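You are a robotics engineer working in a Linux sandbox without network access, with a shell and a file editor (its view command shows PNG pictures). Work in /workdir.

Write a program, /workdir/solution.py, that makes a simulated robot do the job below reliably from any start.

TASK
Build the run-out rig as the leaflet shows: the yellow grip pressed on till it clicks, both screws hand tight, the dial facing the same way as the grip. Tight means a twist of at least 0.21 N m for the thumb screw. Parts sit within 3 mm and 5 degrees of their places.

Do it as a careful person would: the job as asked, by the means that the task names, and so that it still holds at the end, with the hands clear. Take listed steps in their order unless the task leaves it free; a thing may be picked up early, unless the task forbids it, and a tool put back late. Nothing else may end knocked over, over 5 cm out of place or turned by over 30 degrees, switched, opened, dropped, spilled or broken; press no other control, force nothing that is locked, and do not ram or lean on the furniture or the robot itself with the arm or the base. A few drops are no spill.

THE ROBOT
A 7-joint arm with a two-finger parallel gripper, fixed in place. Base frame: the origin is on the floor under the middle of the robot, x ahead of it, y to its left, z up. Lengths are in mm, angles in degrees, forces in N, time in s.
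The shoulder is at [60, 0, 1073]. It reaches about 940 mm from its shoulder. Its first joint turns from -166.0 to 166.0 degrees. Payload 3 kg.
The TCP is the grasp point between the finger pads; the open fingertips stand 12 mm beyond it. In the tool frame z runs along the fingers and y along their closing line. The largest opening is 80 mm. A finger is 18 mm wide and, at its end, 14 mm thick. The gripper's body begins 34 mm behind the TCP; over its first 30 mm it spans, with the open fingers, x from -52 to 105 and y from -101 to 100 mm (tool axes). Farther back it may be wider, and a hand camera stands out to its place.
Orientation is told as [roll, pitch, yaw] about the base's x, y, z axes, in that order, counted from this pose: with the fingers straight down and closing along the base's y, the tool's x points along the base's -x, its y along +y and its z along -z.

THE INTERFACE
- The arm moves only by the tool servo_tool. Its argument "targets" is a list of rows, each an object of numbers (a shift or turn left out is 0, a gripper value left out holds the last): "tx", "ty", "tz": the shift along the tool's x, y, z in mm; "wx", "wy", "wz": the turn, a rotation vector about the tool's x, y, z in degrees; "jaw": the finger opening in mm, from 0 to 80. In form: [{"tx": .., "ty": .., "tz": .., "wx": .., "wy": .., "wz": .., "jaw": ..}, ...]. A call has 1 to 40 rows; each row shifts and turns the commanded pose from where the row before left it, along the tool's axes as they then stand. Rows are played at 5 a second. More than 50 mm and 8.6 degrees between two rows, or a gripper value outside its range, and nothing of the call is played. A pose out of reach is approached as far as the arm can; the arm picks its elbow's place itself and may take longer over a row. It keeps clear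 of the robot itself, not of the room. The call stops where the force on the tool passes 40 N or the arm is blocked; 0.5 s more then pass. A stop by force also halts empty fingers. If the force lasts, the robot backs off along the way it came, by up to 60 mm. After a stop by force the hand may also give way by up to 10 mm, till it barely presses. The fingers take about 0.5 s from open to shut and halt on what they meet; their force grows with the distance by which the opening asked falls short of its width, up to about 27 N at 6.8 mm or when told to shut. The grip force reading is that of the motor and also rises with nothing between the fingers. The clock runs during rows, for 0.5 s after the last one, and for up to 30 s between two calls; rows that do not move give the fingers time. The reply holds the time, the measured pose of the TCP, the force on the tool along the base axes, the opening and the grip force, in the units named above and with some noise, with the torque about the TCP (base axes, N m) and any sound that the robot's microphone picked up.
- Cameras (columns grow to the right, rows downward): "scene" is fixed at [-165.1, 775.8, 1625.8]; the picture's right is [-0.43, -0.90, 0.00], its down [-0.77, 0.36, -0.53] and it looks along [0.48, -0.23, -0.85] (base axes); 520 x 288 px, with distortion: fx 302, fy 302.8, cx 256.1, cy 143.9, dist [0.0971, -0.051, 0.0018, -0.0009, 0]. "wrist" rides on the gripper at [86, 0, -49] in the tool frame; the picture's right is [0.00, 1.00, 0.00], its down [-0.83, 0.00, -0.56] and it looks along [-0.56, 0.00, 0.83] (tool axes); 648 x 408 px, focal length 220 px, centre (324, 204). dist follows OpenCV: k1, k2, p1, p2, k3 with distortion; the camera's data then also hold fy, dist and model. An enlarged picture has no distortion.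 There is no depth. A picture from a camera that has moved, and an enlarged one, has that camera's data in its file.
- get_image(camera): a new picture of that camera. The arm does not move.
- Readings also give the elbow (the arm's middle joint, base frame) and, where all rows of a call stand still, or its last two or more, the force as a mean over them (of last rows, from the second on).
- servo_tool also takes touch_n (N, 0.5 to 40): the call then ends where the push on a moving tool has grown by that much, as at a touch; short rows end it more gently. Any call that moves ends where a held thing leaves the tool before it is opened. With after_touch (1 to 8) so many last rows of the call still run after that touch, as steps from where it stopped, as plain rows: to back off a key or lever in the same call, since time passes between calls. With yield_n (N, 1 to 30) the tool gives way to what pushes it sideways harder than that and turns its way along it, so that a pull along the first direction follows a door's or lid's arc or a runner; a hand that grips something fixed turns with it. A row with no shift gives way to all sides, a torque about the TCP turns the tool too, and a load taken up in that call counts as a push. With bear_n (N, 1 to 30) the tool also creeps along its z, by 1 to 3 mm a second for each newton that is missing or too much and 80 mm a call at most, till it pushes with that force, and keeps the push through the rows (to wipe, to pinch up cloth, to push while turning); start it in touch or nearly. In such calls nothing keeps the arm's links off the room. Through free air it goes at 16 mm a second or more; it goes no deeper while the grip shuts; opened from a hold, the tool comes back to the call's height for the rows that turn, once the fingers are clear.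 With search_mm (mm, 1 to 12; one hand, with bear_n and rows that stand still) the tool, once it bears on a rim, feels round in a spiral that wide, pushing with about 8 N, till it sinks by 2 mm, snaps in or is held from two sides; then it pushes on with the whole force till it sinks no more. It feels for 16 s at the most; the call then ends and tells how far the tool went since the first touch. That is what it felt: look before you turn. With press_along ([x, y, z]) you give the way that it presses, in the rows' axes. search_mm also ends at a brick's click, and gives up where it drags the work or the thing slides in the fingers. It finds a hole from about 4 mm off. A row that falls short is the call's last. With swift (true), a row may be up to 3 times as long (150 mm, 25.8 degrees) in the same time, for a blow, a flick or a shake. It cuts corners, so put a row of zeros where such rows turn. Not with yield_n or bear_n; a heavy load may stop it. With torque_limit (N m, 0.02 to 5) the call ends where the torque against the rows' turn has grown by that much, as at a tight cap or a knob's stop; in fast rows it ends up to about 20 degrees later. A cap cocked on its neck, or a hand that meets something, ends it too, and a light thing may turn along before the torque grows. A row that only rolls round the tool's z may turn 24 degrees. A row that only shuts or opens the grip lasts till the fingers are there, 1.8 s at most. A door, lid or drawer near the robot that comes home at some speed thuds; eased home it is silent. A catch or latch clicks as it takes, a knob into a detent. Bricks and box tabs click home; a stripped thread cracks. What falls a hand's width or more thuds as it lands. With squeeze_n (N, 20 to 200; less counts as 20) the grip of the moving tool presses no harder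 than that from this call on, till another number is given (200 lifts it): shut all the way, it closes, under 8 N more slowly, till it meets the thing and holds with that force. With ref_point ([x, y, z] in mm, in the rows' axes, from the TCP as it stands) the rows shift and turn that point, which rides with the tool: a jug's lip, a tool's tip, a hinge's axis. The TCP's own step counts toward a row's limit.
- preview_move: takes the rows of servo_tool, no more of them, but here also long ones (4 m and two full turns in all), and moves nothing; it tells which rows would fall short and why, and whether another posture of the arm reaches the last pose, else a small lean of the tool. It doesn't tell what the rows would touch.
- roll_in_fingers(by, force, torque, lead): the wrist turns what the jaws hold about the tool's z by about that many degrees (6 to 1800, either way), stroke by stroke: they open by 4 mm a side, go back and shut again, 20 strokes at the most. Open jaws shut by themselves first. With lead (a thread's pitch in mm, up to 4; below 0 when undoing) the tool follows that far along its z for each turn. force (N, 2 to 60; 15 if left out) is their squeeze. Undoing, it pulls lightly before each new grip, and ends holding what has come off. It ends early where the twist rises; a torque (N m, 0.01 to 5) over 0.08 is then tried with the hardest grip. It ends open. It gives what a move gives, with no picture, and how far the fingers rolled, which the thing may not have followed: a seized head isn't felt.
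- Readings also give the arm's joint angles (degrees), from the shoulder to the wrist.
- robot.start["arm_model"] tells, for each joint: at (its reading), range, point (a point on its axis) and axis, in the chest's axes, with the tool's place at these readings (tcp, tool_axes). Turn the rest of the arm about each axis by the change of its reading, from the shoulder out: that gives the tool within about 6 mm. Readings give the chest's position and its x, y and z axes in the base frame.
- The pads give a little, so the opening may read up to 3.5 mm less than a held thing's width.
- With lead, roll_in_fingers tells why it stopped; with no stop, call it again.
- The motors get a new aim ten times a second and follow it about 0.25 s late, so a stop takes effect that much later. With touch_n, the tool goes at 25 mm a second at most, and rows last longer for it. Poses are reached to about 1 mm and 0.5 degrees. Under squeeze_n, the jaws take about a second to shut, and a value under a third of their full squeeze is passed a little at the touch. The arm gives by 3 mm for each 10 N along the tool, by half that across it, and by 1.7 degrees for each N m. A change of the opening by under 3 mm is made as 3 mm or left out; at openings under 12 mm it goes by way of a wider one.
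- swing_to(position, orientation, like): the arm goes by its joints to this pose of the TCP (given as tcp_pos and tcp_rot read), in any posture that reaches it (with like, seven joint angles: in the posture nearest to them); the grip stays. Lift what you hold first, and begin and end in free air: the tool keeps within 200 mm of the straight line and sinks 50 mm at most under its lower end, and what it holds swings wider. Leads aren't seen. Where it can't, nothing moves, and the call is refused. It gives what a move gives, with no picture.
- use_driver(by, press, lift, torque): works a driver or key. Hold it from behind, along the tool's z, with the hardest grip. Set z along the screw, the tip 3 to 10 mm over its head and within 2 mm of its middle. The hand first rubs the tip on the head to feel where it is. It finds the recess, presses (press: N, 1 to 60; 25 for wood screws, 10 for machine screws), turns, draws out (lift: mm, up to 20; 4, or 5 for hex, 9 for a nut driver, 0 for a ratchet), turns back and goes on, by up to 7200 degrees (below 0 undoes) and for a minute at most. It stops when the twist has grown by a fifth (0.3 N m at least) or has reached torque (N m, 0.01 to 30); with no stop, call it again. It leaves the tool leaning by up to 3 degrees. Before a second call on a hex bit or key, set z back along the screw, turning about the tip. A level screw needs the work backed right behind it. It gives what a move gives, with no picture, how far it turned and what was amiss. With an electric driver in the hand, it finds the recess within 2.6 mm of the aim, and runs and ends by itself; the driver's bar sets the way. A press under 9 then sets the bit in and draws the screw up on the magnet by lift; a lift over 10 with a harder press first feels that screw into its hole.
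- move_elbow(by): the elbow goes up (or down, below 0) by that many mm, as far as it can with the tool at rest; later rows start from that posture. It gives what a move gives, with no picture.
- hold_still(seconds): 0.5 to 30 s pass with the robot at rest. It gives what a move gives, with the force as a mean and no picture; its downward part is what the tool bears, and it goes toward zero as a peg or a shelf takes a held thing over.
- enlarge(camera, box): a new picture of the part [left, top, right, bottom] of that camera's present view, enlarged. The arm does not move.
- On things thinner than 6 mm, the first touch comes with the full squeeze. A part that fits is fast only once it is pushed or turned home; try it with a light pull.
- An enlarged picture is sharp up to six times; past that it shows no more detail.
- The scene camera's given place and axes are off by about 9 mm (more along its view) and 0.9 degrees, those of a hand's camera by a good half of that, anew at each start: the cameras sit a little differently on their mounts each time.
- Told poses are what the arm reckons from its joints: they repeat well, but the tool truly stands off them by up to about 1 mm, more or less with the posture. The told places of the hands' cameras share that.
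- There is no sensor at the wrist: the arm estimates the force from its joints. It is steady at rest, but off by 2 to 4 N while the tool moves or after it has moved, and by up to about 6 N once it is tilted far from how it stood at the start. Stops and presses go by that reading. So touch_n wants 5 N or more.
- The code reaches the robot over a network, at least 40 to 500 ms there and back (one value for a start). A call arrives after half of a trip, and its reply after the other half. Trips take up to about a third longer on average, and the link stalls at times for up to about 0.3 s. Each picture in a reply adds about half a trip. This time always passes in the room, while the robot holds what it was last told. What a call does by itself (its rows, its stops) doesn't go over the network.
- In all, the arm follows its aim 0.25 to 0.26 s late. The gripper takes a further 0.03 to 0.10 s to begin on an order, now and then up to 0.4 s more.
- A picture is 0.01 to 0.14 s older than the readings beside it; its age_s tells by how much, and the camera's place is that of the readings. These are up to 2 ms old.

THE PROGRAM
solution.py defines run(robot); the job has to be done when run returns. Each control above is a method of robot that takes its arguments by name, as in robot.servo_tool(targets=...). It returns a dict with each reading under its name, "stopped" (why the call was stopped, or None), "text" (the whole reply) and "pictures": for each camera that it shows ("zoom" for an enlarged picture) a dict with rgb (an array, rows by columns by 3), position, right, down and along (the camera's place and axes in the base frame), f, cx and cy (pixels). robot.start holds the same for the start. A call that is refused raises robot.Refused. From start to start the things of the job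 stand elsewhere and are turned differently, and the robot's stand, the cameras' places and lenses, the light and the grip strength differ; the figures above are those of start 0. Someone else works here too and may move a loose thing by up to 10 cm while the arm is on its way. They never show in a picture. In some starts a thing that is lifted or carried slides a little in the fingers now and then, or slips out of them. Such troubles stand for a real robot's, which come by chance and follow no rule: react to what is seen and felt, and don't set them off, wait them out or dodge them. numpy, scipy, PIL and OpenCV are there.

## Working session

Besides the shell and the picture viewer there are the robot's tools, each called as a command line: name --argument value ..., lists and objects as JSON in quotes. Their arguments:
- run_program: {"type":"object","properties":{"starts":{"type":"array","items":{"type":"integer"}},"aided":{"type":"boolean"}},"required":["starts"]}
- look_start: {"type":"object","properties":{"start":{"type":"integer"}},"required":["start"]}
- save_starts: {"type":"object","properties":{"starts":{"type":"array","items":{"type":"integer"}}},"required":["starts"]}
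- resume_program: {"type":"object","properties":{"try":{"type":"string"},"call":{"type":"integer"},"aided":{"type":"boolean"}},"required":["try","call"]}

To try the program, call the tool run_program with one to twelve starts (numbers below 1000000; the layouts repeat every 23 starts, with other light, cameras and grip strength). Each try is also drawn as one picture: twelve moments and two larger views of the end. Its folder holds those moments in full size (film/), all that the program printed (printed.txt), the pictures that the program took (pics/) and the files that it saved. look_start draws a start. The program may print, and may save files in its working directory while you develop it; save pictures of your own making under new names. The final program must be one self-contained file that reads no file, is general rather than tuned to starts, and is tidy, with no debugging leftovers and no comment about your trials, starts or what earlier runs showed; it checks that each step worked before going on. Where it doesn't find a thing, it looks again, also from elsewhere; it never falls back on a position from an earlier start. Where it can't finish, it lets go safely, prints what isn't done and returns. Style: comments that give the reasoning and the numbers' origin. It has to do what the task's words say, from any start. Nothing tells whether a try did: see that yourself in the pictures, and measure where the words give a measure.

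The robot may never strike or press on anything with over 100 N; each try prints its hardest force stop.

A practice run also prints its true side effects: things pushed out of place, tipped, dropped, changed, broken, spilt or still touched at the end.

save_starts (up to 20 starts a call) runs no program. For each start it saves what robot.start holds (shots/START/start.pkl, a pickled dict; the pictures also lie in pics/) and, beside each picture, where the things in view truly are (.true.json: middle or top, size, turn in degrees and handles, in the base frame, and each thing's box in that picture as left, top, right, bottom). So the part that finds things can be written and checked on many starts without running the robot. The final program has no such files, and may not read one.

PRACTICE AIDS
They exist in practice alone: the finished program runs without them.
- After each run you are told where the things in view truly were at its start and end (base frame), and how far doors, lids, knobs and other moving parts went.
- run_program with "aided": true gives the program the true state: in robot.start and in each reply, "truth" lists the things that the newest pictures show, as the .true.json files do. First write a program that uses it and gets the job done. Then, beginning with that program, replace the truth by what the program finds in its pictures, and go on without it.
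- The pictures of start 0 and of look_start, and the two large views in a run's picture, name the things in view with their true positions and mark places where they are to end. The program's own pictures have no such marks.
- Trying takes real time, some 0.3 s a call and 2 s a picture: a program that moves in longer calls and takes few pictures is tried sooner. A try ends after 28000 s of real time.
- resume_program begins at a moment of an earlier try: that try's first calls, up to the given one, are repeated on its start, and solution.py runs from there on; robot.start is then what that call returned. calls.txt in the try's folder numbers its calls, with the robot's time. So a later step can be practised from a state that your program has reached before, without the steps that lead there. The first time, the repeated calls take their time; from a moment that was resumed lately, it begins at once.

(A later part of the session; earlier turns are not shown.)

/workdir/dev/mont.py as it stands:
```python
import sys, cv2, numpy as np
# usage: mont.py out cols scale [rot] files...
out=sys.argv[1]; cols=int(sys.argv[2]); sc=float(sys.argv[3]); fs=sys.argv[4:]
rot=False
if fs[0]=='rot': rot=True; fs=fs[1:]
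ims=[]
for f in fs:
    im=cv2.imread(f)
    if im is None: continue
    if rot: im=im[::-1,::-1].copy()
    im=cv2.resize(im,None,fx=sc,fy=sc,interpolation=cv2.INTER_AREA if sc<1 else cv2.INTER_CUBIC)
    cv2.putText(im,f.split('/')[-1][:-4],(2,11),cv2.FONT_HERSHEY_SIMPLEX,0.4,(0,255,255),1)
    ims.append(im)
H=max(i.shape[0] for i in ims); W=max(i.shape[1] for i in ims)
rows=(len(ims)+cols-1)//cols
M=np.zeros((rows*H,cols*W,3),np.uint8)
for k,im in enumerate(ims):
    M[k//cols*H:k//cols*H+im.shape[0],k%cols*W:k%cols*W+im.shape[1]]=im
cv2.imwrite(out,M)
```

run_program --starts '[152,94,98,47,34,36,40,41]' --aided false

```text
start 152: the program ran to its end; ended at 1132 s after 518 calls; force stops 0; side effects: none; picture: runs/039_start152/film.png
truly, at the start (base frame, mm): rig base middle [573.0, 415.0, 754.0], turned 44.0 degrees; vee block middle [186.0, 446.0, 756.0], turned -148.0 degrees; vee block middle [445.0, 486.0, 756.0], turned 113.0 degrees; end stop middle [105.0, 520.0, 759.0], turned 105.0 degrees; test bar middle [380.0, 656.0, 818.0], turned -42.0 degrees; bridge pillar middle [478.0, 267.0, 769.0], turned 40.0 degrees; bridge pillar middle [249.0, 649.0, 769.0], turned -33.0 degrees; gauge bridge middle [519.0, 239.0, 746.0], turned -163.0 degrees; brass bush middle [170.0, 614.0, 751.0], turned -165.0 degrees; dial gauge middle [772.0, 339.0, 750.0], turned 86.0 degrees; turning grip middle [82.0, 610.0, 749.0], turned 56.0 degrees; thumb screw middle [837.0, 181.0, 749.0], turned 70.0 degrees; thumb screw middle [669.0, 178.0, 749.0], turned -56.0 degrees; pillar block middle [435.0, 605.0, 755.0], turned -42.0 degrees
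truly, at the end (base frame, mm): rig base middle [573.0, 415.0, 754.0], turned 44.0 degrees; vee block middle [601.0, 385.0, 776.0], turned 44.0 degrees; vee block middle [552.0, 437.0, 776.0], turned 44.0 degrees; end stop middle [530.0, 459.0, 779.0], turned 44.0 degrees; test bar middle [588.0, 400.0, 786.0], turned -136.0 degrees; bridge pillar middle [616.0, 449.0, 783.0], turned -105.0 degrees; bridge pillar middle [537.0, 373.0, 783.0], turned 85.0 degrees; gauge bridge middle [576.0, 411.0, 812.0], turned -136.0 degrees; brass bush middle [576.0, 411.0, 818.0], turned 106.0 degrees; dial gauge middle [576.0, 411.0, 846.0], turned 44.0 degrees; turning grip middle [636.0, 350.0, 786.0], turned 44.0 degrees; thumb screw middle [537.0, 373.0, 793.0], turned 91.0 degrees; thumb screw middle [616.0, 449.0, 793.0], turned 17.0 degrees; dial block middle [694.0, 243.0, 761.0], turned -18.0 degrees; leaflet middle [781.0, 575.0, 873.0], turned -41.0 degrees
The rig is built.

start 94: the program ran to its end; ended at 1268 s after 535 calls; force stops 0; side effects: none; picture: runs/039_start94/film.png
truly, at the start (base frame, mm): rig base middle [406.0, 513.0, 754.0], turned 131.0 degrees; vee block middle [102.0, 579.0, 756.0], turned 35.0 degrees; vee block middle [51.0, 545.0, 756.0], turned 4.0 degrees; end stop middle [144.0, 516.0, 759.0], turned 171.0 degrees; test bar middle [173.0, 684.0, 818.0], turned -35.0 degrees; bridge pillar middle [4.0, 519.0, 769.0], turned -152.0 degrees; bridge pillar middle [254.0, 452.0, 769.0], turned -102.0 degrees; gauge bridge middle [189.0, 370.0, 746.0], turned -56.0 degrees; brass bush middle [196.0, 803.0, 751.0], turned 73.0 degrees; dial gauge middle [424.0, 194.0, 750.0], turned 98.0 degrees; turning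 grip middle [336.0, 391.0, 749.0], turned -52.0 degrees; thumb screw middle [373.0, 664.0, 749.0], turned -96.0 degrees; thumb screw middle [466.0, 330.0, 749.0], turned -132.0 degrees; dial block middle [567.0, 334.0, 761.0], turned -45.0 degrees
truly, at the end (base frame, mm): rig base middle [406.0, 513.0, 754.0], turned 131.0 degrees; vee block middle [382.0, 492.0, 776.0], turned -49.0 degrees; vee block middle [437.0, 540.0, 776.0], turned -49.0 degrees; end stop middle [360.0, 472.0, 779.0], turned 131.0 degrees; test bar middle [421.0, 526.0, 786.0], turned -49.0 degrees; bridge pillar middle [446.0, 475.0, 783.0], turned 149.0 degrees; bridge pillar middle [373.0, 558.0, 783.0], turned -143.0 degrees; gauge bridge middle [410.0, 516.0, 812.0], turned 131.0 degrees; brass bush middle [410.0, 516.0, 818.0], turned -111.0 degrees; dial gauge middle [410.0, 515.0, 846.0], turned 131.0 degrees; turning grip middle [473.0, 572.0, 786.0], turned 131.0 degrees; thumb screw middle [446.0, 475.0, 793.0], turned 121.0 degrees; thumb screw middle [373.0, 557.0, 793.0], turned 113.0 degrees; leaflet middle [580.0, 707.0, 873.0], turned -47.0 degrees; dial block middle [567.0, 334.0, 761.0], turned -45.0 degrees; pillar block middle [234.0, 641.0, 755.0], turned -35.0 degrees
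Setback in fitting the rear vee block: the vee block has slipped out of the fingers.
The rig is built.

start 98: the program ran to its end; ended at 1074 s after 451 calls; force stops 0; side effects: none; picture: runs/039_start98/film.png
truly, at the start (base frame, mm): rig base middle [395.0, 460.0, 754.0], turned -135.0 degrees; vee block middle [217.0, 534.0, 756.0], turned 147.0 degrees; vee block middle [42.0, 541.0, 756.0], turned -16.0 degrees; end stop middle [246.0, 399.0, 759.0], turned -61.0 degrees; test bar middle [275.0, 740.0, 818.0], turned -55.0 degrees; bridge pillar middle [511.0, 518.0, 769.0], turned -117.0 degrees; bridge pillar middle [564.0, 477.0, 769.0], turned 124.0 degrees; gauge bridge middle [534.0, 103.0, 746.0], turned 95.0 degrees; brass bush middle [159.0, 596.0, 751.0], turned -133.0 degrees; dial gauge middle [674.0, 231.0, 750.0], turned -48.0 degrees; turning grip middle [414.0, 278.0, 749.0], turned 120.0 degrees; thumb screw middle [528.0, 336.0, 749.0], turned 180.0 degrees; thumb screw middle [354.0, 189.0, 749.0], turned 138.0 degrees; dial block middle [531.0, 280.0, 761.0], turned -39.0 degrees
truly, at the end (base frame, mm): rig base middle [395.0, 460.0, 754.0], turned -135.0 degrees; vee block middle [417.0, 438.0, 776.0], turned -135.0 degrees; vee block middle [367.0, 489.0, 776.0], turned -136.0 degrees; end stop middle [438.0, 416.0, 779.0], turned 45.0 degrees; test bar middle [381.0, 474.0, 786.0], turned 44.0 degrees; bridge pillar middle [353.0, 425.0, 783.0], turned -31.0 degrees; bridge pillar middle [431.0, 502.0, 783.0], turned -56.0 degrees; gauge bridge middle [392.0, 463.0, 812.0], turned -135.0 degrees; brass bush middle [392.0, 463.0, 818.0], turned -30.0 degrees; dial gauge middle [392.0, 463.0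, 846.0], turned -136.0 degrees; turning grip middle [332.0, 524.0, 786.0], turned -135.0 degrees; thumb screw middle [431.0, 502.0, 793.0], turned 153.0 degrees; thumb screw middle [353.0, 424.0, 793.0], turned -145.0 degrees; pillar block middle [318.0, 679.0, 755.0], turned -55.0 degrees; leaflet middle [566.0, 680.0, 873.0], turned -43.0 degrees; dial block middle [531.0, 280.0, 761.0], turned -39.0 degrees
The rig is built.

start 47: the program ran to its end; ended at 1060 s after 492 calls; force stops 0; side effects: none; picture: runs/039_start47/film.png
truly, at the start (base frame, mm): rig base middle [486.0, 433.0, 754.0], turned 132.0 degrees; vee block middle [296.0, 386.0, 756.0], turned -30.0 degrees; vee block middle [223.0, 690.0, 756.0], turned 1.0 degrees; end stop middle [191.0, 441.0, 759.0], turned -95.0 degrees; test bar middle [187.0, 603.0, 818.0], turned -39.0 degrees; bridge pillar middle [349.0, 390.0, 769.0], turned -145.0 degrees; bridge pillar middle [541.0, 541.0, 769.0], turned 148.0 degrees; gauge bridge middle [450.0, 199.0, 746.0], turned -7.0 degrees; brass bush middle [304.0, 595.0, 751.0], turned 2.0 degrees; dial gauge middle [571.0, 278.0, 750.0], turned 68.0 degrees; turning grip middle [385.0, 637.0, 749.0], turned 20.0 degrees; thumb screw middle [378.0, 346.0, 749.0], turned -118.0 degrees; thumb screw middle [786.0, 290.0, 749.0], turned 81.0 degrees; dial block middle [673.0, 299.0, 761.0], turned -45.0 degrees
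truly, at the end (base frame, mm): rig base middle [486.0, 433.0, 754.0], turned 132.0 degrees; vee block middle [463.0, 412.0, 776.0], turned 132.0 degrees; vee block middle [517.0, 460.0, 776.0], turned -48.0 degrees; end stop middle [441.0, 392.0, 779.0], turned -48.0 degrees; test bar middle [502.0, 447.0, 786.0], turned -166.0 degrees; bridge pillar middle [527.0, 395.0, 783.0], turned 179.0 degrees; bridge pillar middle [453.0, 477.0, 783.0], turned 125.0 degrees; gauge bridge middle [490.0, 436.0, 812.0], turned -48.0 degrees; brass bush middle [490.0, 437.0, 818.0], turned 148.0 degrees; dial gauge middle [490.0, 437.0, 846.0], turned 132.0 degrees; turning grip middle [553.0, 493.0, 786.0], turned -48.0 degrees; thumb screw middle [453.0, 477.0, 793.0], turned 70.0 degrees; thumb screw middle [527.0, 396.0, 793.0], turned 104.0 degrees; leaflet middle [621.0, 730.0, 873.0], turned -53.0 degrees; dial block middle [673.0, 299.0, 761.0], turned -45.0 degrees
The rig is built.

start 34: the program ran to its end; ended at 1060 s after 468 calls; force stops 0; side effects: none; picture: runs/039_start34/film.png
truly, at the start (base frame, mm): rig base middle [352.0, 370.0, 754.0], turned 130.0 degrees; vee block middle [173.0, 507.0, 756.0], turned 76.0 degrees; vee block middle [57.0, 537.0, 756.0], turned 155.0 degrees; end stop middle [306.0, 523.0, 759.0], turned 172.0 degrees; test bar middle [273.0, 688.0, 818.0], turned -55.0 degrees; bridge pillar middle [143.0, 627.0, 769.0], turned -117.0 degrees; bridge pillar middle [372.0, 679.0, 769.0], turned 160.0 degrees; gauge bridge middle [661.0, 54.0, 746.0], turned -133.0 degrees; brass bush middle [271.0, 564.0, 751.0], turned -119.0 degrees; dial gauge middle [533.0, 289.0, 750.0], turned 134.0 degrees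; turning grip middle [226.0, 317.0, 749.0], turned -42.0 degrees; thumb screw middle [642.0, 403.0, 749.0], turned 64.0 degrees; thumb screw middle [511.0, 79.0, 749.0], turned -42.0 degrees; dial block middle [673.0, 228.0, 761.0], turned -45.0 degrees
truly, at the end (base frame, mm): rig base middle [352.0, 370.0, 754.0], turned 130.0 degrees; vee block middle [329.0, 350.0, 776.0], turned -50.0 degrees; vee block middle [383.0, 396.0, 776.0], turned 130.0 degrees; end stop middle [305.0, 331.0, 779.0], turned 130.0 degrees; test bar middle [369.0, 384.0, 786.0], turned -50.0 degrees; bridge pillar middle [391.0, 332.0, 783.0], turned -131.0 degrees; bridge pillar middle [320.0, 415.0, 783.0], turned -177.0 degrees; gauge bridge middle [356.0, 373.0, 812.0], turned -50.0 degrees; brass bush middle [356.0, 373.0, 818.0], turned -156.0 degrees; dial gauge middle [356.0, 373.0, 846.0], turned 131.0 degrees; turning grip middle [421.0, 429.0, 786.0], turned 131.0 degrees; thumb screw middle [320.0, 415.0, 793.0], turned 166.0 degrees; thumb screw middle [391.0, 332.0, 793.0], turned -166.0 degrees; leaflet middle [638.0, 640.0, 873.0], turned -50.0 degrees; pillar block middle [316.0, 626.0, 755.0], turned -55.0 degrees; dial block middle [673.0, 228.0, 761.0], turned -45.0 degrees
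Setback in fitting the rear vee block: the vee block is not between the fingers.
The rig is built.

start 36: the program ran to its end; ended at 1099 s after 508 calls; force stops 0; side effects: none; picture: runs/039_start36/film.png
truly, at the start (base frame, mm): rig base middle [428.0, 250.0, 754.0], turned 0.0 degrees; vee block middle [392.0, 463.0, 756.0], turned 165.0 degrees; vee block middle [465.0, 427.0, 756.0], turned 86.0 degrees; end stop middle [345.0, 566.0, 759.0], turned 73.0 degrees; test bar middle [540.0, 566.0, 818.0], turned -91.0 degrees; bridge pillar middle [448.0, 531.0, 769.0], turned 8.0 degrees; bridge pillar middle [624.0, 548.0, 769.0], turned 124.0 degrees; gauge bridge middle [415.0, -26.0, 746.0], turned -169.0 degrees; brass bush middle [534.0, 647.0, 751.0], turned 78.0 degrees; dial gauge middle [637.0, 178.0, 750.0], turned -51.0 degrees; turning grip middle [634.0, 454.0, 749.0], turned -55.0 degrees; thumb screw middle [298.0, 69.0, 749.0], turned -168.0 degrees; thumb screw middle [571.0, -148.0, 749.0], turned 179.0 degrees; pillar block middle [539.0, 491.0, 755.0], turned -91.0 degrees
truly, at the end (base frame, mm): rig base middle [428.0, 250.0, 754.0], turned 0.0 degrees; vee block middle [429.0, 209.0, 776.0], turned -180.0 degrees; vee block middle [429.0, 281.0, 776.0], turned -180.0 degrees; end stop middle [428.0, 311.0, 779.0], turned 0.0 degrees; test bar middle [429.0, 229.0, 786.0], turned -180.0 degrees; bridge pillar middle [484.0, 245.0, 783.0], turned 163.0 degrees; bridge pillar middle [373.0, 245.0, 783.0], turned -74.0 degrees; gauge bridge middle [429.0, 245.0, 812.0], turned 180.0 degrees; brass bush middle [429.0, 245.0, 818.0], turned -141.0 degrees; dial gauge middle [429.0, 245.0, 846.0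], turned 0.0 degrees; turning grip middle [429.0, 159.0, 786.0], turned -180.0 degrees; thumb screw middle [483.0, 245.0, 793.0], turned 131.0 degrees; thumb screw middle [373.0, 245.0, 793.0], turned 41.0 degrees; dial block middle [537.0, -15.0, 761.0], turned -90.0 degrees; leaflet middle [800.0, 198.0, 873.0], turned -92.0 degrees
Setback in fitting the end stop: the end stop has slipped out of the fingers.
Setback in fitting the second screw: the thumb screw has slipped out of the fingers.
The rig is built.

start 40: the program ran to its end; ended at 995 s after 452 calls; force stops 0; side effects: none; picture: runs/039_start40/film.png
truly, at the start (base frame, mm): rig base middle [586.0, 21.0, 754.0], turned -62.0 degrees; vee block middle [529.0, 414.0, 756.0], turned -40.0 degrees; vee block middle [624.0, 375.0, 756.0], turned -155.0 degrees; end stop middle [594.0, 200.0, 759.0], turned 154.0 degrees; test bar middle [697.0, 412.0, 818.0], turned -88.0 degrees; bridge pillar middle [662.0, 151.0, 769.0], turned -80.0 degrees; bridge pillar middle [424.0, 262.0, 769.0], turned 61.0 degrees; gauge bridge middle [502.0, -168.0, 746.0], turned -42.0 degrees; brass bush middle [759.0, -101.0, 751.0], turned 173.0 degrees; dial gauge middle [541.0, -303.0, 750.0], turned -148.0 degrees; turning grip middle [606.0, 308.0, 749.0], turned -149.0 degrees; thumb screw middle [804.0, -1.0, 749.0], turned -12.0 degrees; thumb screw middle [448.0, 25.0, 749.0], turned 22.0 degrees; pillar block middle [700.0, 337.0, 755.0], turned -88.0 degrees
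truly, at the end (base frame, mm): rig base middle [586.0, 21.0, 754.0], turned -62.0 degrees; vee block middle [613.0, 36.0, 776.0], turned -62.0 degrees; vee block middle [550.0, 2.0, 776.0], turned -62.0 degrees; end stop middle [640.0, 51.0, 779.0], turned 118.0 degrees; test bar middle [568.0, 12.0, 786.0], turned 118.0 degrees; bridge pillar middle [608.0, -30.0, 783.0], turned -5.0 degrees; bridge pillar middle [555.0, 67.0, 783.0], turned 20.0 degrees; gauge bridge middle [582.0, 19.0, 812.0], turned -61.0 degrees; brass bush middle [582.0, 19.0, 818.0], turned -122.0 degrees; dial gauge middle [582.0, 19.0, 846.0], turned -61.0 degrees; turning grip middle [507.0, -21.0, 786.0], turned 118.0 degrees; thumb screw middle [555.0, 67.0, 793.0], turned 141.0 degrees; thumb screw middle [608.0, -29.0, 793.0], turned 91.0 degrees; dial block middle [687.0, -215.0, 761.0], turned -90.0 degrees
The rig is built.

start 41: the program ran to its end; ended at 1136 s after 475 calls; force stops 0; side effects: none; picture: runs/039_start41/film.png
truly, at the start (base frame, mm): rig base middle [257.0, 450.0, 754.0], turned 136.0 degrees; vee block middle [497.0, 582.0, 756.0], turned -46.0 degrees; vee block middle [118.0, 705.0, 756.0], turned -38.0 degrees; end stop middle [118.0, 619.0, 759.0], turned 114.0 degrees; test bar middle [169.0, 838.0, 818.0], turned -51.0 degrees; bridge pillar middle [203.0, 633.0, 769.0], turned -139.0 degrees; bridge pillar middle [281.0, 607.0, 769.0], turned -180.0 degrees; gauge bridge middle [397.0, 270.0, 746.0], turned -22.0 degrees; brass bush middle [-11.0, 738.0, 751.0], turned 88.0 degrees; dial gauge middle [789.0, 256.0, 750.0], turned 5.0 degrees; turning grip middle [478.0, 491.0, 749.0], turned -156.0 degrees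; thumb screw middle [453.0, 636.0, 749.0], turned 41.0 degrees; thumb screw middle [699.0, 406.0, 749.0], turned 17.0 degrees
truly, at the end (base frame, mm): rig base middle [257.0, 450.0, 754.0], turned 136.0 degrees; vee block middle [285.0, 479.0, 776.0], turned 136.0 degrees; vee block middle [235.0, 427.0, 776.0], turned 136.0 degrees; end stop middle [214.0, 406.0, 779.0], turned 136.0 degrees; test bar middle [271.0, 465.0, 786.0], turned -44.0 degrees; bridge pillar middle [300.0, 415.0, 783.0], turned -79.0 degrees; bridge pillar middle [220.0, 491.0, 783.0], turned 47.0 degrees; gauge bridge middle [260.0, 453.0, 812.0], turned -44.0 degrees; dial gauge middle [260.0, 453.0, 846.0], turned 137.0 degrees; turning grip middle [319.0, 515.0, 786.0], turned -44.0 degrees; thumb screw middle [221.0, 491.0, 793.0], turned -161.0 degrees; thumb screw middle [300.0, 415.0, 793.0], turned 127.0 degrees; pillar block middle [218.0, 778.0, 755.0], turned -51.0 degrees; dial block middle [617.0, 348.0, 761.0], turned -48.0 degrees; leaflet middle [620.0, 738.0, 873.0], turned -43.0 degrees
The rig is built.
```

```bash
cd /workdir; sort -k2 -n /tmp/mem.log | tail -1; ls runs/039_start41 runs/039_start41/film; python3 -c "
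from PIL import Image; print(Image.open('runs/039_start41/film.png').size)"
```

```text
10:21:22 1708 oom_kill 1
runs/039_start41:
calls.txt
film
film.png
pics
printed.txt
solution.py

runs/039_start41/film:
00_0s.png
01_27s.png
02_122s.png
03_152s.png
04_189s.png
05_235s.png
06_330s.png
07_410s.png
08_509s.png
09_627s.png
10_1004s.png
11_1136s.png
(1280, 1000)
```

View /workdir/runs/039_start41/film.png

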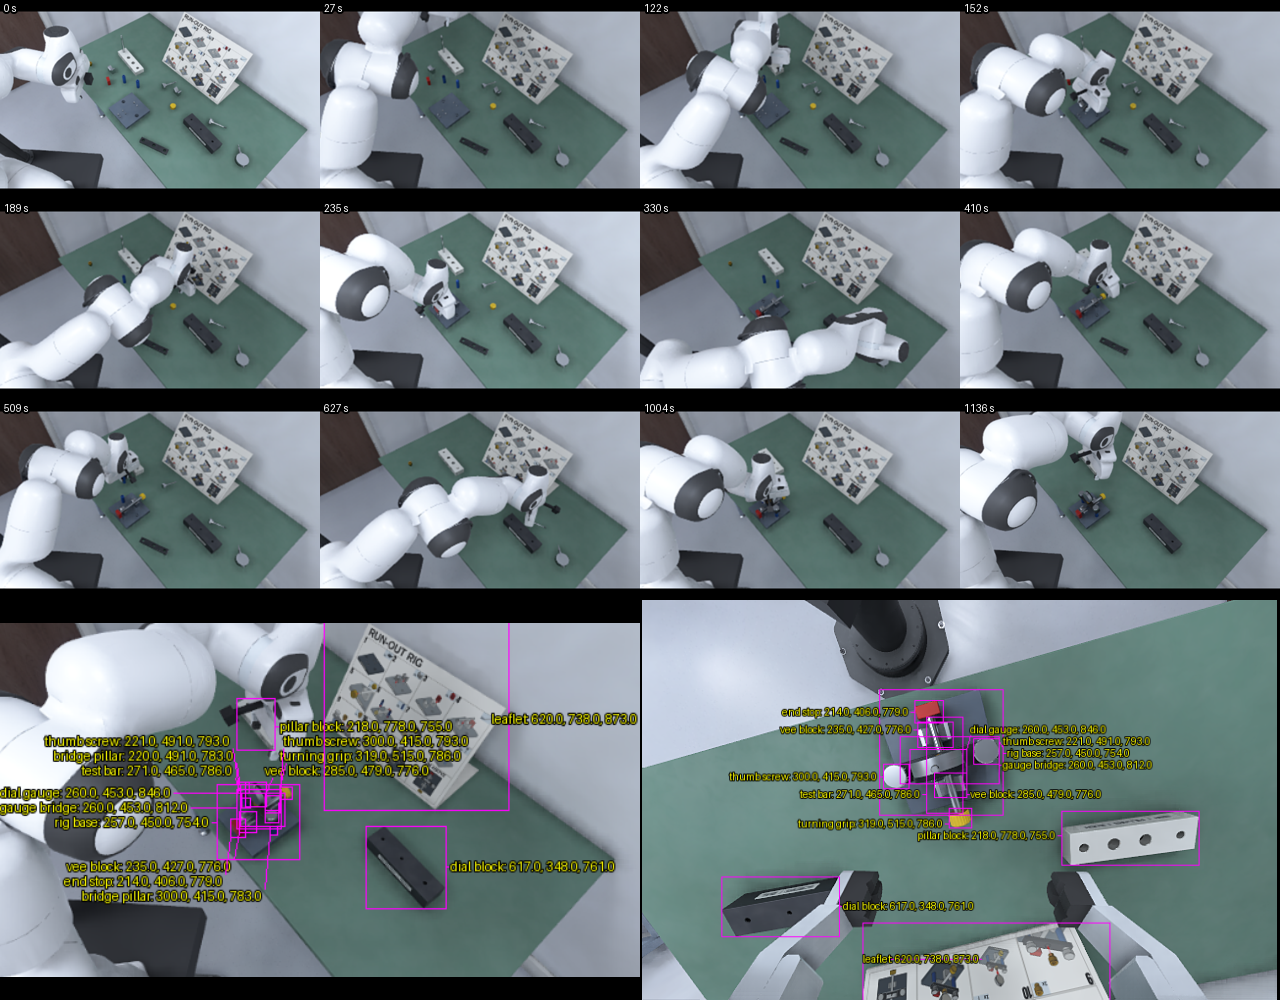

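```bash
cd /workdir; cat > /tmp/chk.py <<'E'
import numpy as np
# base x,y,yaw ; vee,vee,stop,bar,pil,pil,bridge,bush,dial,grip,screw,screw ; yaws vee,vee,stop,bridge,dial
R={152:((573,415,44),[(601,385,776),(552,437,776),(530,459,779),(588,400,786),(616,449,783),(537,373,783),(576,411,812),(576,411,818),(576,411,846),(636,350,786),(537,373,793),(616,449,793)],(44,44,44,-136,44)),
94:((406,513,131),[(382,492,776),(437,540,776),(360,472,779),(421,526,786),(446,475,783),(373,558,783),(410,516,812),(410,516,818),(410,515,846),(473,572,786),(446,475,793),(373,557,793)],(-49,-49,131,131,131)),
98:((395,460,-135),[(417,438,776),(367,489,776),(438,416,779),(381,474,786),(353,425,783),(431,502,783),(392,463,812),(392,463,818),(392,463,846),(332,524,786),(431,502,793),(353,424,793)],(-135,-136,45,-135,-136)),
47:((486,433,132),[(463,412,776),(517,460,776),(441,392,779),(502,447,786),(527,395,783),(453,477,783),(490,436,812),(490,437,818),(490,437,846),(553,493,786),(453,477,793),(527,396,793)],(132,-48,-48,-48,132)),
34:((352,370,130),[(329,350,776),(383,396,776),(305,331,779),(369,384,786),(391,332,783),(320,415,783),(356,373,812),(356,373,818),(356,373,846),(421,429,786),(320,415,793),(391,332,793)],(-50,130,130,-50,131)),
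36:((428,250,0),[(429,209,776),(429,281,776),(428,311,779),(429,229,786),(484,245,783),(373,245,783),(429,245,812),(429,245,818),(429,245,846),(429,159,786),(483,245,793),(373,245,793)],(-180,-180,0,180,0)),
40:((586,21,-62),[(613,36,776),(550,2,776),(640,51,779),(568,12,786),(608,-30,783),(555,67,783),(582,19,812),(582,19,818),(582,19,846),(507,-21,786),(555,67,793),(608,-29,793)],(-62,-62,118,-61,-61)),
41:((257,450,136),[(285,479,776),(235,427,776),(214,406,779),(271,465,786),(300,415,783),(220,491,783),(260,453,812),None,(260,453,846),(319,515,786),(221,491,793),(300,415,793)],(136,136,136,-44,137))}
vee=[(0,31,776),(0,-41,776)]; pil=[(55,-5,783),(-55,-5,783)]; scr=[(55,-5,793),(-55,-5,793)]
seats=[vee,vee,[(0,61,779)],[(0,-21,786)],pil,pil,[(0,-5,812)],[(0,-5,818)],[(0,-5,846)],[(0,-90,786)],scr,scr]
def check(R):
  for s,((x,y,a),P,Y) in R.items():
    c,n=np.cos(np.radians(a)),np.sin(np.radians(a)); e=[]
    for p,S in zip(P,seats):
        if p is None: continue
        d=np.array([p[0]-x,p[1]-y]); q=np.array([c*d[0]+n*d[1],-n*d[0]+c*d[1],p[2]]); e.append(min(np.linalg.norm(q-t) for t in S))
    print(s,'worst mm %.1f'%max(e),'worst turn',max(abs((v-a+90)%180-90) for v in Y[:4]),'dial',(Y[4]-a+180)%360-180)
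if __name__=='__main__': check(R)
E
python3 /tmp/chk.py; python3 dev/mont.py pics/m.png 4 0.5 $(ls runs/039_start41/pics/*_zoom.png | tail -16)
```

```text
152 worst mm 0.7 worst turn 0 dial 0
94 worst mm 1.3 worst turn 0 dial 0
98 worst mm 1.2 worst turn 1 dial -1
47 worst mm 0.7 worst turn 0 dial 0
34 worst mm 1.2 worst turn 0 dial 1
36 worst mm 1.4 worst turn 0 dial 0
40 worst mm 1.4 worst turn 1 dial 1
41 worst mm 1.2 worst turn 0 dial 1
```

View /workdir/pics/m.png

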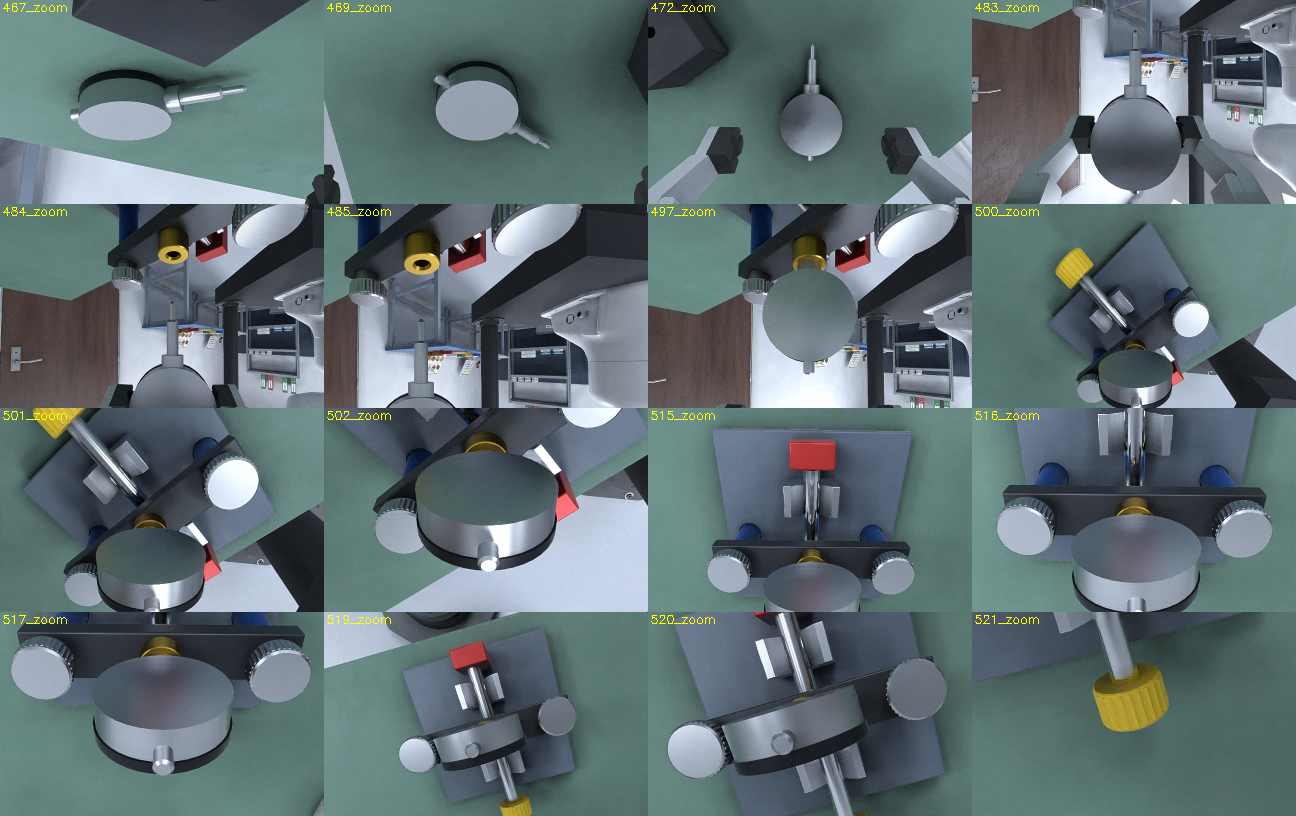

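run_program --starts '[43,44,50,51,54,85,53,59]' --aided false

```text
start 43: the program ran to its end; ended at 1231 s after 477 calls; force stops 0; side effects: none; picture: runs/040_start43/film.png
truly, at the start (base frame, mm): rig base middle [596.0, 454.0, 754.0], turned 43.0 degrees; vee block middle [475.0, 323.0, 756.0], turned -159.0 degrees; vee block middle [436.0, 381.0, 756.0], turned -13.0 degrees; end stop middle [332.0, 649.0, 759.0], turned 133.0 degrees; test bar middle [372.0, 754.0, 818.0], turned -60.0 degrees; bridge pillar middle [298.0, 547.0, 769.0], turned -47.0 degrees; bridge pillar middle [243.0, 716.0, 769.0], turned 11.0 degrees; gauge bridge middle [584.0, 249.0, 746.0], turned 58.0 degrees; brass bush middle [269.0, 426.0, 751.0], turned -92.0 degrees; dial gauge middle [758.0, 398.0, 750.0], turned -154.0 degrees; turning grip middle [403.0, 470.0, 749.0], turned 14.0 degrees; thumb screw middle [721.0, 151.0, 749.0], turned -84.0 degrees; thumb screw middle [500.0, 570.0, 749.0], turned -177.0 degrees; dial block middle [744.0, 298.0, 761.0], turned -45.0 degrees
truly, at the end (base frame, mm): rig base middle [596.0, 454.0, 754.0], turned 43.0 degrees; vee block middle [625.0, 424.0, 776.0], turned -137.0 degrees; vee block middle [575.0, 477.0, 776.0], turned -137.0 degrees; end stop middle [555.0, 499.0, 779.0], turned -137.0 degrees; test bar middle [611.0, 439.0, 786.0], turned -137.0 degrees; bridge pillar middle [640.0, 488.0, 783.0], turned -146.0 degrees; bridge pillar middle [559.0, 413.0, 783.0], turned -92.0 degrees; gauge bridge middle [600.0, 450.0, 812.0], turned 43.0 degrees; brass bush middle [600.0, 450.0, 818.0], turned -92.0 degrees; dial gauge middle [599.0, 450.0, 846.0], turned 43.0 degrees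; turning grip middle [658.0, 388.0, 786.0], turned -137.0 degrees; thumb screw middle [560.0, 413.0, 793.0], turned 41.0 degrees; thumb screw middle [640.0, 488.0, 793.0], turned 60.0 degrees; dial block middle [743.0, 254.0, 761.0], turned -20.0 degrees; leaflet middle [752.0, 675.0, 873.0], turned -51.0 degrees; pillar block middle [409.0, 689.0, 755.0], turned -60.0 degrees
Setback in fitting the first screw: the thumb screw has slipped out of the fingers.
The rig is built.

start 44: the program ran to its end; ended at 1015 s after 471 calls; force stops 0; side effects: none; picture: runs/040_start44/film.png
truly, at the start (base frame, mm): rig base middle [491.0, 450.0, 754.0], turned -15.0 degrees; vee block middle [225.0, 728.0, 756.0], turned 139.0 degrees; vee block middle [278.0, 448.0, 756.0], turned -9.0 degrees; end stop middle [433.0, 720.0, 759.0], turned 175.0 degrees; test bar middle [330.0, 726.0, 818.0], turned -45.0 degrees; bridge pillar middle [319.0, 564.0, 769.0], turned -69.0 degrees; bridge pillar middle [216.0, 438.0, 769.0], turned 120.0 degrees; gauge bridge middle [677.0, 101.0, 746.0], turned 64.0 degrees; brass bush middle [582.0, 575.0, 751.0], turned -37.0 degrees; dial gauge middle [620.0, 438.0, 750.0], turned 58.0 degrees; turning grip middle [562.0, 653.0, 749.0], turned -62.0 degrees; thumb screw middle [539.0, 171.0, 749.0], turned -30.0 degrees; thumb screw middle [640.0, 535.0, 749.0], turned 79.0 degrees
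truly, at the end (base frame, mm): rig base middle [491.0, 450.0, 754.0], turned -15.0 degrees; vee block middle [480.0, 411.0, 776.0], turned -15.0 degrees; vee block middle [499.0, 480.0, 776.0], turned -15.0 degrees; end stop middle [506.0, 509.0, 779.0], turned -15.0 degrees; test bar middle [485.0, 430.0, 786.0], turned 165.0 degrees; bridge pillar middle [542.0, 431.0, 783.0], turned 57.0 degrees; bridge pillar middle [436.0, 460.0, 783.0], turned 100.0 degrees; gauge bridge middle [489.0, 445.0, 812.0], turned -15.0 degrees; brass bush middle [489.0, 445.0, 818.0], turned -24.0 degrees; dial gauge middle [489.0, 445.0, 846.0], turned -15.0 degrees; turning grip middle [467.0, 363.0, 786.0], turned 165.0 degrees; thumb screw middle [542.0, 431.0, 793.0], turned 105.0 degrees; thumb screw middle [436.0, 459.0, 793.0], turned 61.0 degrees; dial block middle [744.0, 298.0, 761.0], turned -45.0 degrees
The rig is built.

start 50: the program ran to its end; ended at 955 s after 444 calls; force stops 0; side effects: none; picture: runs/040_start50/film.png
truly, at the start (base frame, mm): rig base middle [215.0, 526.0, 754.0], turned -146.0 degrees; vee block middle [359.0, 341.0, 756.0], turned -20.0 degrees; vee block middle [-149.0, 719.0, 756.0], turned -21.0 degrees; end stop middle [32.0, 599.0, 759.0], turned -123.0 degrees; test bar middle [47.0, 797.0, 818.0], turned -45.0 degrees; bridge pillar middle [216.0, 718.0, 769.0], turned -18.0 degrees; bridge pillar middle [18.0, 658.0, 769.0], turned 91.0 degrees; gauge bridge middle [69.0, 480.0, 746.0], turned 141.0 degrees; brass bush middle [348.0, 607.0, 751.0], turned -155.0 degrees; dial gauge middle [609.0, 405.0, 750.0], turned -54.0 degrees; turning grip middle [176.0, 770.0, 749.0], turned 58.0 degrees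; thumb screw middle [230.0, 268.0, 749.0], turned -45.0 degrees; thumb screw middle [433.0, 469.0, 749.0], turned 15.0 degrees; dial block middle [434.0, 384.0, 761.0], turned -52.0 degrees; leaflet middle [406.0, 796.0, 873.0], turned -49.0 degrees
truly, at the end (base frame, mm): rig base middle [214.0, 526.0, 754.0], turned -147.0 degrees; vee block middle [232.0, 501.0, 776.0], turned 34.0 degrees; vee block middle [192.0, 561.0, 776.0], turned -146.0 degrees; end stop middle [248.0, 475.0, 779.0], turned -146.0 degrees; test bar middle [203.0, 544.0, 786.0], turned 34.0 degrees; bridge pillar middle [258.0, 561.0, 783.0], turned 36.0 degrees; bridge pillar middle [166.0, 500.0, 783.0], turned -178.0 degrees; gauge bridge middle [212.0, 531.0, 812.0], turned 33.0 degrees; brass bush middle [213.0, 531.0, 818.0], turned -132.0 degrees; dial gauge middle [213.0, 531.0, 846.0], turned -147.0 degrees; turning grip middle [165.0, 602.0, 786.0], turned -147.0 degrees; thumb screw middle [166.0, 500.0, 793.0], turned -163.0 degrees; thumb screw middle [258.0, 561.0, 793.0], turned 153.0 degrees; pillar block middle [101.0, 743.0, 755.0], turned -45.0 degrees; leaflet middle [406.0, 796.0, 873.0], turned -49.0 degrees; dial block middle [434.0, 384.0, 761.0], turned -52.0 degrees
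The rig is built.

start 51: the program ran to its end; ended at 1017 s after 426 calls; force stops 0; side effects: none; picture: runs/040_start51/film.png
truly, at the start (base frame, mm): rig base middle [500.0, 183.0, 754.0], turned 178.0 degrees; vee block middle [510.0, 384.0, 756.0], turned 168.0 degrees; vee block middle [572.0, 341.0, 756.0], turned 80.0 degrees; end stop middle [741.0, 254.0, 759.0], turned 128.0 degrees; test bar middle [722.0, 491.0, 818.0], turned -108.0 degrees; bridge pillar middle [592.0, 468.0, 769.0], turned -16.0 degrees; bridge pillar middle [489.0, 532.0, 769.0], turned -44.0 degrees; gauge bridge middle [450.0, -157.0, 746.0], turned -75.0 degrees; brass bush middle [372.0, 460.0, 751.0], turned 28.0 degrees; dial gauge middle [676.0, 148.0, 750.0], turned -66.0 degrees; turning grip middle [668.0, 233.0, 749.0], turned 168.0 degrees; thumb screw middle [473.0, 13.0, 749.0], turned 28.0 degrees; thumb screw middle [580.0, -278.0, 749.0], turned -97.0 degrees
truly, at the end (base frame, mm): rig base middle [500.0, 183.0, 754.0], turned 177.0 degrees; vee block middle [502.0, 224.0, 776.0], turned 177.0 degrees; vee block middle [499.0, 152.0, 776.0], turned 177.0 degrees; end stop middle [497.0, 122.0, 779.0], turned 177.0 degrees; test bar middle [501.0, 204.0, 786.0], turned 177.0 degrees; bridge pillar middle [446.0, 190.0, 783.0], turned -13.0 degrees; bridge pillar middle [555.0, 185.0, 783.0], turned -10.0 degrees; gauge bridge middle [500.0, 188.0, 812.0], turned -3.0 degrees; brass bush middle [501.0, 188.0, 818.0], turned 65.0 degrees; dial gauge middle [501.0, 188.0, 846.0], turned 178.0 degrees; turning grip middle [504.0, 274.0, 786.0], turned 177.0 degrees; thumb screw middle [445.0, 190.0, 793.0], turned 46.0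 degrees; thumb screw middle [555.0, 185.0, 793.0], turned -175.0 degrees; pillar block middle [699.0, 419.0, 755.0], turned -108.0 degrees; leaflet middle [902.0, 148.0, 873.0], turned -83.0 degrees; dial block middle [637.0, -115.0, 761.0], turned -90.0 degrees
The rig is built.

start 54: the program ran to its end; ended at 1276 s after 612 calls; force stops 1, the hardest at 40 N; side effects: none; picture: runs/040_start54/film.png
truly, at the start (base frame, mm): rig base middle [368.0, 431.0, 754.0], turned 63.0 degrees; vee block middle [87.0, 527.0, 756.0], turned 123.0 degrees; vee block middle [391.0, 619.0, 756.0], turned -41.0 degrees; end stop middle [141.0, 637.0, 759.0], turned -10.0 degrees; test bar middle [161.0, 731.0, 818.0], turned -23.0 degrees; bridge pillar middle [44.0, 782.0, 769.0], turned 41.0 degrees; bridge pillar middle [180.0, 418.0, 769.0], turned -147.0 degrees; gauge bridge middle [499.0, 214.0, 746.0], turned -75.0 degrees; brass bush middle [59.0, 476.0, 751.0], turned -44.0 degrees; dial gauge middle [672.0, 252.0, 750.0], turned -165.0 degrees; turning grip middle [172.0, 577.0, 749.0], turned 22.0 degrees; thumb screw middle [294.0, 280.0, 749.0], turned -92.0 degrees; thumb screw middle [620.0, 394.0, 749.0], turned 114.0 degrees; dial block middle [567.0, 334.0, 761.0], turned -45.0 degrees
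truly, at the end (base frame, mm): rig base middle [368.0, 431.0, 754.0], turned 63.0 degrees; vee block middle [404.0, 413.0, 776.0], turned 63.0 degrees; vee block middle [340.0, 445.0, 776.0], turned -117.0 degrees; end stop middle [313.0, 459.0, 779.0], turned 63.0 degrees; test bar middle [387.0, 422.0, 786.0], turned -117.0 degrees; bridge pillar middle [347.0, 380.0, 783.0], turned -162.0 degrees; bridge pillar middle [397.0, 478.0, 783.0], turned 162.0 degrees; gauge bridge middle [372.0, 429.0, 812.0], turned -117.0 degrees; brass bush middle [372.0, 429.0, 818.0], turned -68.0 degrees; dial gauge middle [372.0, 429.0, 846.0], turned 64.0 degrees; turning grip middle [448.0, 390.0, 786.0], turned -117.0 degrees; thumb screw middle [397.0, 478.0, 793.0], turned 83.0 degrees; thumb screw middle [347.0, 380.0, 793.0], turned 114.0 degrees; dial block middle [567.0, 288.0, 761.0], turned -70.0 degrees; leaflet middle [526.0, 710.0, 873.0], turned -36.0 degrees
Setback in fitting the first screw: the thumb screw has slipped out of the fingers.
Setback in fitting the first screw: the thumb screw has slipped out of the fingers.
Setback in fitting the second screw: the bridge is no longer where it was.
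The rig is built.

start 85: the program ran to its end; ended at 1121 s after 499 calls; force stops 0; side effects: none; picture: runs/040_start85/film.png
truly, at the start (base frame, mm): rig base middle [595.0, 58.0, 754.0], turned -5.0 degrees; vee block middle [529.0, 257.0, 756.0], turned 3.0 degrees; vee block middle [819.0, 114.0, 756.0], turned 7.0 degrees; end stop middle [728.0, 145.0, 759.0], turned 47.0 degrees; test bar middle [703.0, 423.0, 818.0], turned -82.0 degrees; bridge pillar middle [635.0, 335.0, 769.0], turned 159.0 degrees; bridge pillar middle [806.0, 411.0, 769.0], turned 102.0 degrees; gauge bridge middle [772.0, 36.0, 746.0], turned -15.0 degrees; brass bush middle [815.0, 32.0, 763.0], turned -129.0 degrees; dial gauge middle [474.0, -124.0, 750.0], turned 78.0 degrees; turning grip middle [547.0, 426.0, 749.0], turned 73.0 degrees; thumb screw middle [820.0, -115.0, 749.0], turned 1.0 degrees; thumb screw middle [641.0, -304.0, 749.0], turned 100.0 degrees; dial block middle [670.0, -187.0, 761.0], turned -111.0 degrees
truly, at the end (base frame, mm): rig base middle [594.0, 58.0, 754.0], turned -6.0 degrees; vee block middle [598.0, 89.0, 776.0], turned -6.0 degrees; vee block middle [590.0, 17.0, 776.0], turned 174.0 degrees; end stop middle [600.0, 119.0, 779.0], turned -6.0 degrees; test bar middle [592.0, 37.0, 786.0], turned 174.0 degrees; bridge pillar middle [649.0, 48.0, 783.0], turned -103.0 degrees; bridge pillar middle [539.0, 59.0, 783.0], turned -106.0 degrees; gauge bridge middle [593.0, 53.0, 812.0], turned -6.0 degrees; brass bush middle [594.0, 53.0, 818.0], turned 153.0 degrees; dial gauge middle [594.0, 53.0, 846.0], turned -6.0 degrees; turning grip middle [585.0, -32.0, 786.0], turned -6.0 degrees; thumb screw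 middle [649.0, 48.0, 793.0], turned 47.0 degrees; thumb screw middle [539.0, 58.0, 793.0], turned 120.0 degrees; dial block middle [670.0, -187.0, 761.0], turned -111.0 degrees
Setback in checking the end stop: the end stop is not in its seat.
The rig is built.

start 53: the program ran to its end; ended at 1127 s after 476 calls; force stops 0; side effects: none; picture: runs/040_start53/film.png
truly, at the start (base frame, mm): rig base middle [389.0, 421.0, 754.0], turned -70.0 degrees; vee block middle [294.0, 521.0, 756.0], turned -26.0 degrees; vee block middle [69.0, 641.0, 756.0], turned -85.0 degrees; end stop middle [351.0, 607.0, 759.0], turned 38.0 degrees; test bar middle [206.0, 750.0, 818.0], turned -35.0 degrees; bridge pillar middle [384.0, 752.0, 769.0], turned 179.0 degrees; bridge pillar middle [69.0, 778.0, 769.0], turned 173.0 degrees; gauge bridge middle [518.0, 279.0, 746.0], turned -20.0 degrees; brass bush middle [502.0, 536.0, 751.0], turned 22.0 degrees; dial gauge middle [707.0, 471.0, 750.0], turned 48.0 degrees; turning grip middle [205.0, 843.0, 749.0], turned 149.0 degrees; thumb screw middle [623.0, 339.0, 749.0], turned -45.0 degrees; thumb screw middle [429.0, 640.0, 749.0], turned 29.0 degrees; dial block middle [638.0, 404.0, 761.0], turned -45.0 degrees; pillar block middle [268.0, 708.0, 755.0], turned -35.0 degrees
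truly, at the end (base frame, mm): rig base middle [388.0, 421.0, 754.0], turned -70.0 degrees; vee block middle [417.0, 431.0, 776.0], turned -70.0 degrees; vee block middle [350.0, 407.0, 776.0], turned -70.0 degrees; end stop middle [446.0, 442.0, 779.0], turned 110.0 degrees; test bar middle [369.0, 413.0, 786.0], turned 110.0 degrees; bridge pillar middle [403.0, 367.0, 783.0], turned -15.0 degrees; bridge pillar middle [365.0, 470.0, 783.0], turned -19.0 degrees; gauge bridge middle [384.0, 419.0, 812.0], turned -70.0 degrees; brass bush middle [384.0, 419.0, 818.0], turned -10.0 degrees; dial gauge middle [384.0, 419.0, 846.0], turned -70.0 degrees; turning grip middle [304.0, 390.0, 786.0], turned -70.0 degrees; thumb screw middle [403.0, 367.0, 793.0], turned 163.0 degrees; thumb screw middle [365.0, 470.0, 793.0], turned 134.0 degrees; dial block middle [638.0, 404.0, 761.0], turned -45.0 degrees
Setback in fitting the bush: the bush is no longer where it was.
The rig is built.

start 59: the program ran to its end; ended at 1073 s after 449 calls; force stops 0; side effects: none; picture: runs/040_start59/film.png
truly, at the start (base frame, mm): rig base middle [428.0, 250.0, 754.0], turned 0.0 degrees; vee block middle [392.0, 463.0, 756.0], turned 165.0 degrees; vee block middle [465.0, 427.0, 756.0], turned 86.0 degrees; end stop middle [345.0, 566.0, 759.0], turned 73.0 degrees; test bar middle [540.0, 566.0, 818.0], turned -91.0 degrees; bridge pillar middle [448.0, 531.0, 769.0], turned 8.0 degrees; bridge pillar middle [624.0, 548.0, 769.0], turned 124.0 degrees; gauge bridge middle [415.0, -26.0, 746.0], turned -169.0 degrees; brass bush middle [534.0, 647.0, 751.0], turned 78.0 degrees; dial gauge middle [637.0, 178.0, 750.0], turned -51.0 degrees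; turning grip middle [634.0, 454.0, 749.0], turned -55.0 degrees; thumb screw middle [298.0, 69.0, 749.0], turned -168.0 degrees; thumb screw middle [571.0, -148.0, 749.0], turned 179.0 degrees; dial block middle [537.0, -15.0, 761.0], turned -90.0 degrees; leaflet middle [800.0, 198.0, 873.0], turned -92.0 degrees
truly, at the end (base frame, mm): rig base middle [428.0, 250.0, 754.0], turned 0.0 degrees; vee block middle [429.0, 209.0, 776.0], turned -180.0 degrees; vee block middle [428.0, 281.0, 776.0], turned -180.0 degrees; end stop middle [428.0, 311.0, 779.0], turned 0.0 degrees; test bar middle [429.0, 229.0, 786.0], turned -180.0 degrees; bridge pillar middle [484.0, 246.0, 783.0], turned -87.0 degrees; bridge pillar middle [374.0, 245.0, 783.0], turned -110.0 degrees; gauge bridge middle [429.0, 245.0, 812.0], turned -180.0 degrees; brass bush middle [428.0, 245.0, 818.0], turned -158.0 degrees; dial gauge middle [428.0, 245.0, 846.0], turned 0.0 degrees; turning grip middle [429.0, 160.0, 786.0], turned -180.0 degrees; thumb screw middle [484.0, 245.0, 793.0], turned 128.0 degrees; thumb screw middle [374.0, 245.0, 793.0], turned 89.0 degrees; dial block middle [537.0, -15.0, 761.0], turned -90.0 degrees; leaflet middle [800.0, 198.0, 873.0], turned -92.0 degrees
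The rig is built.
```

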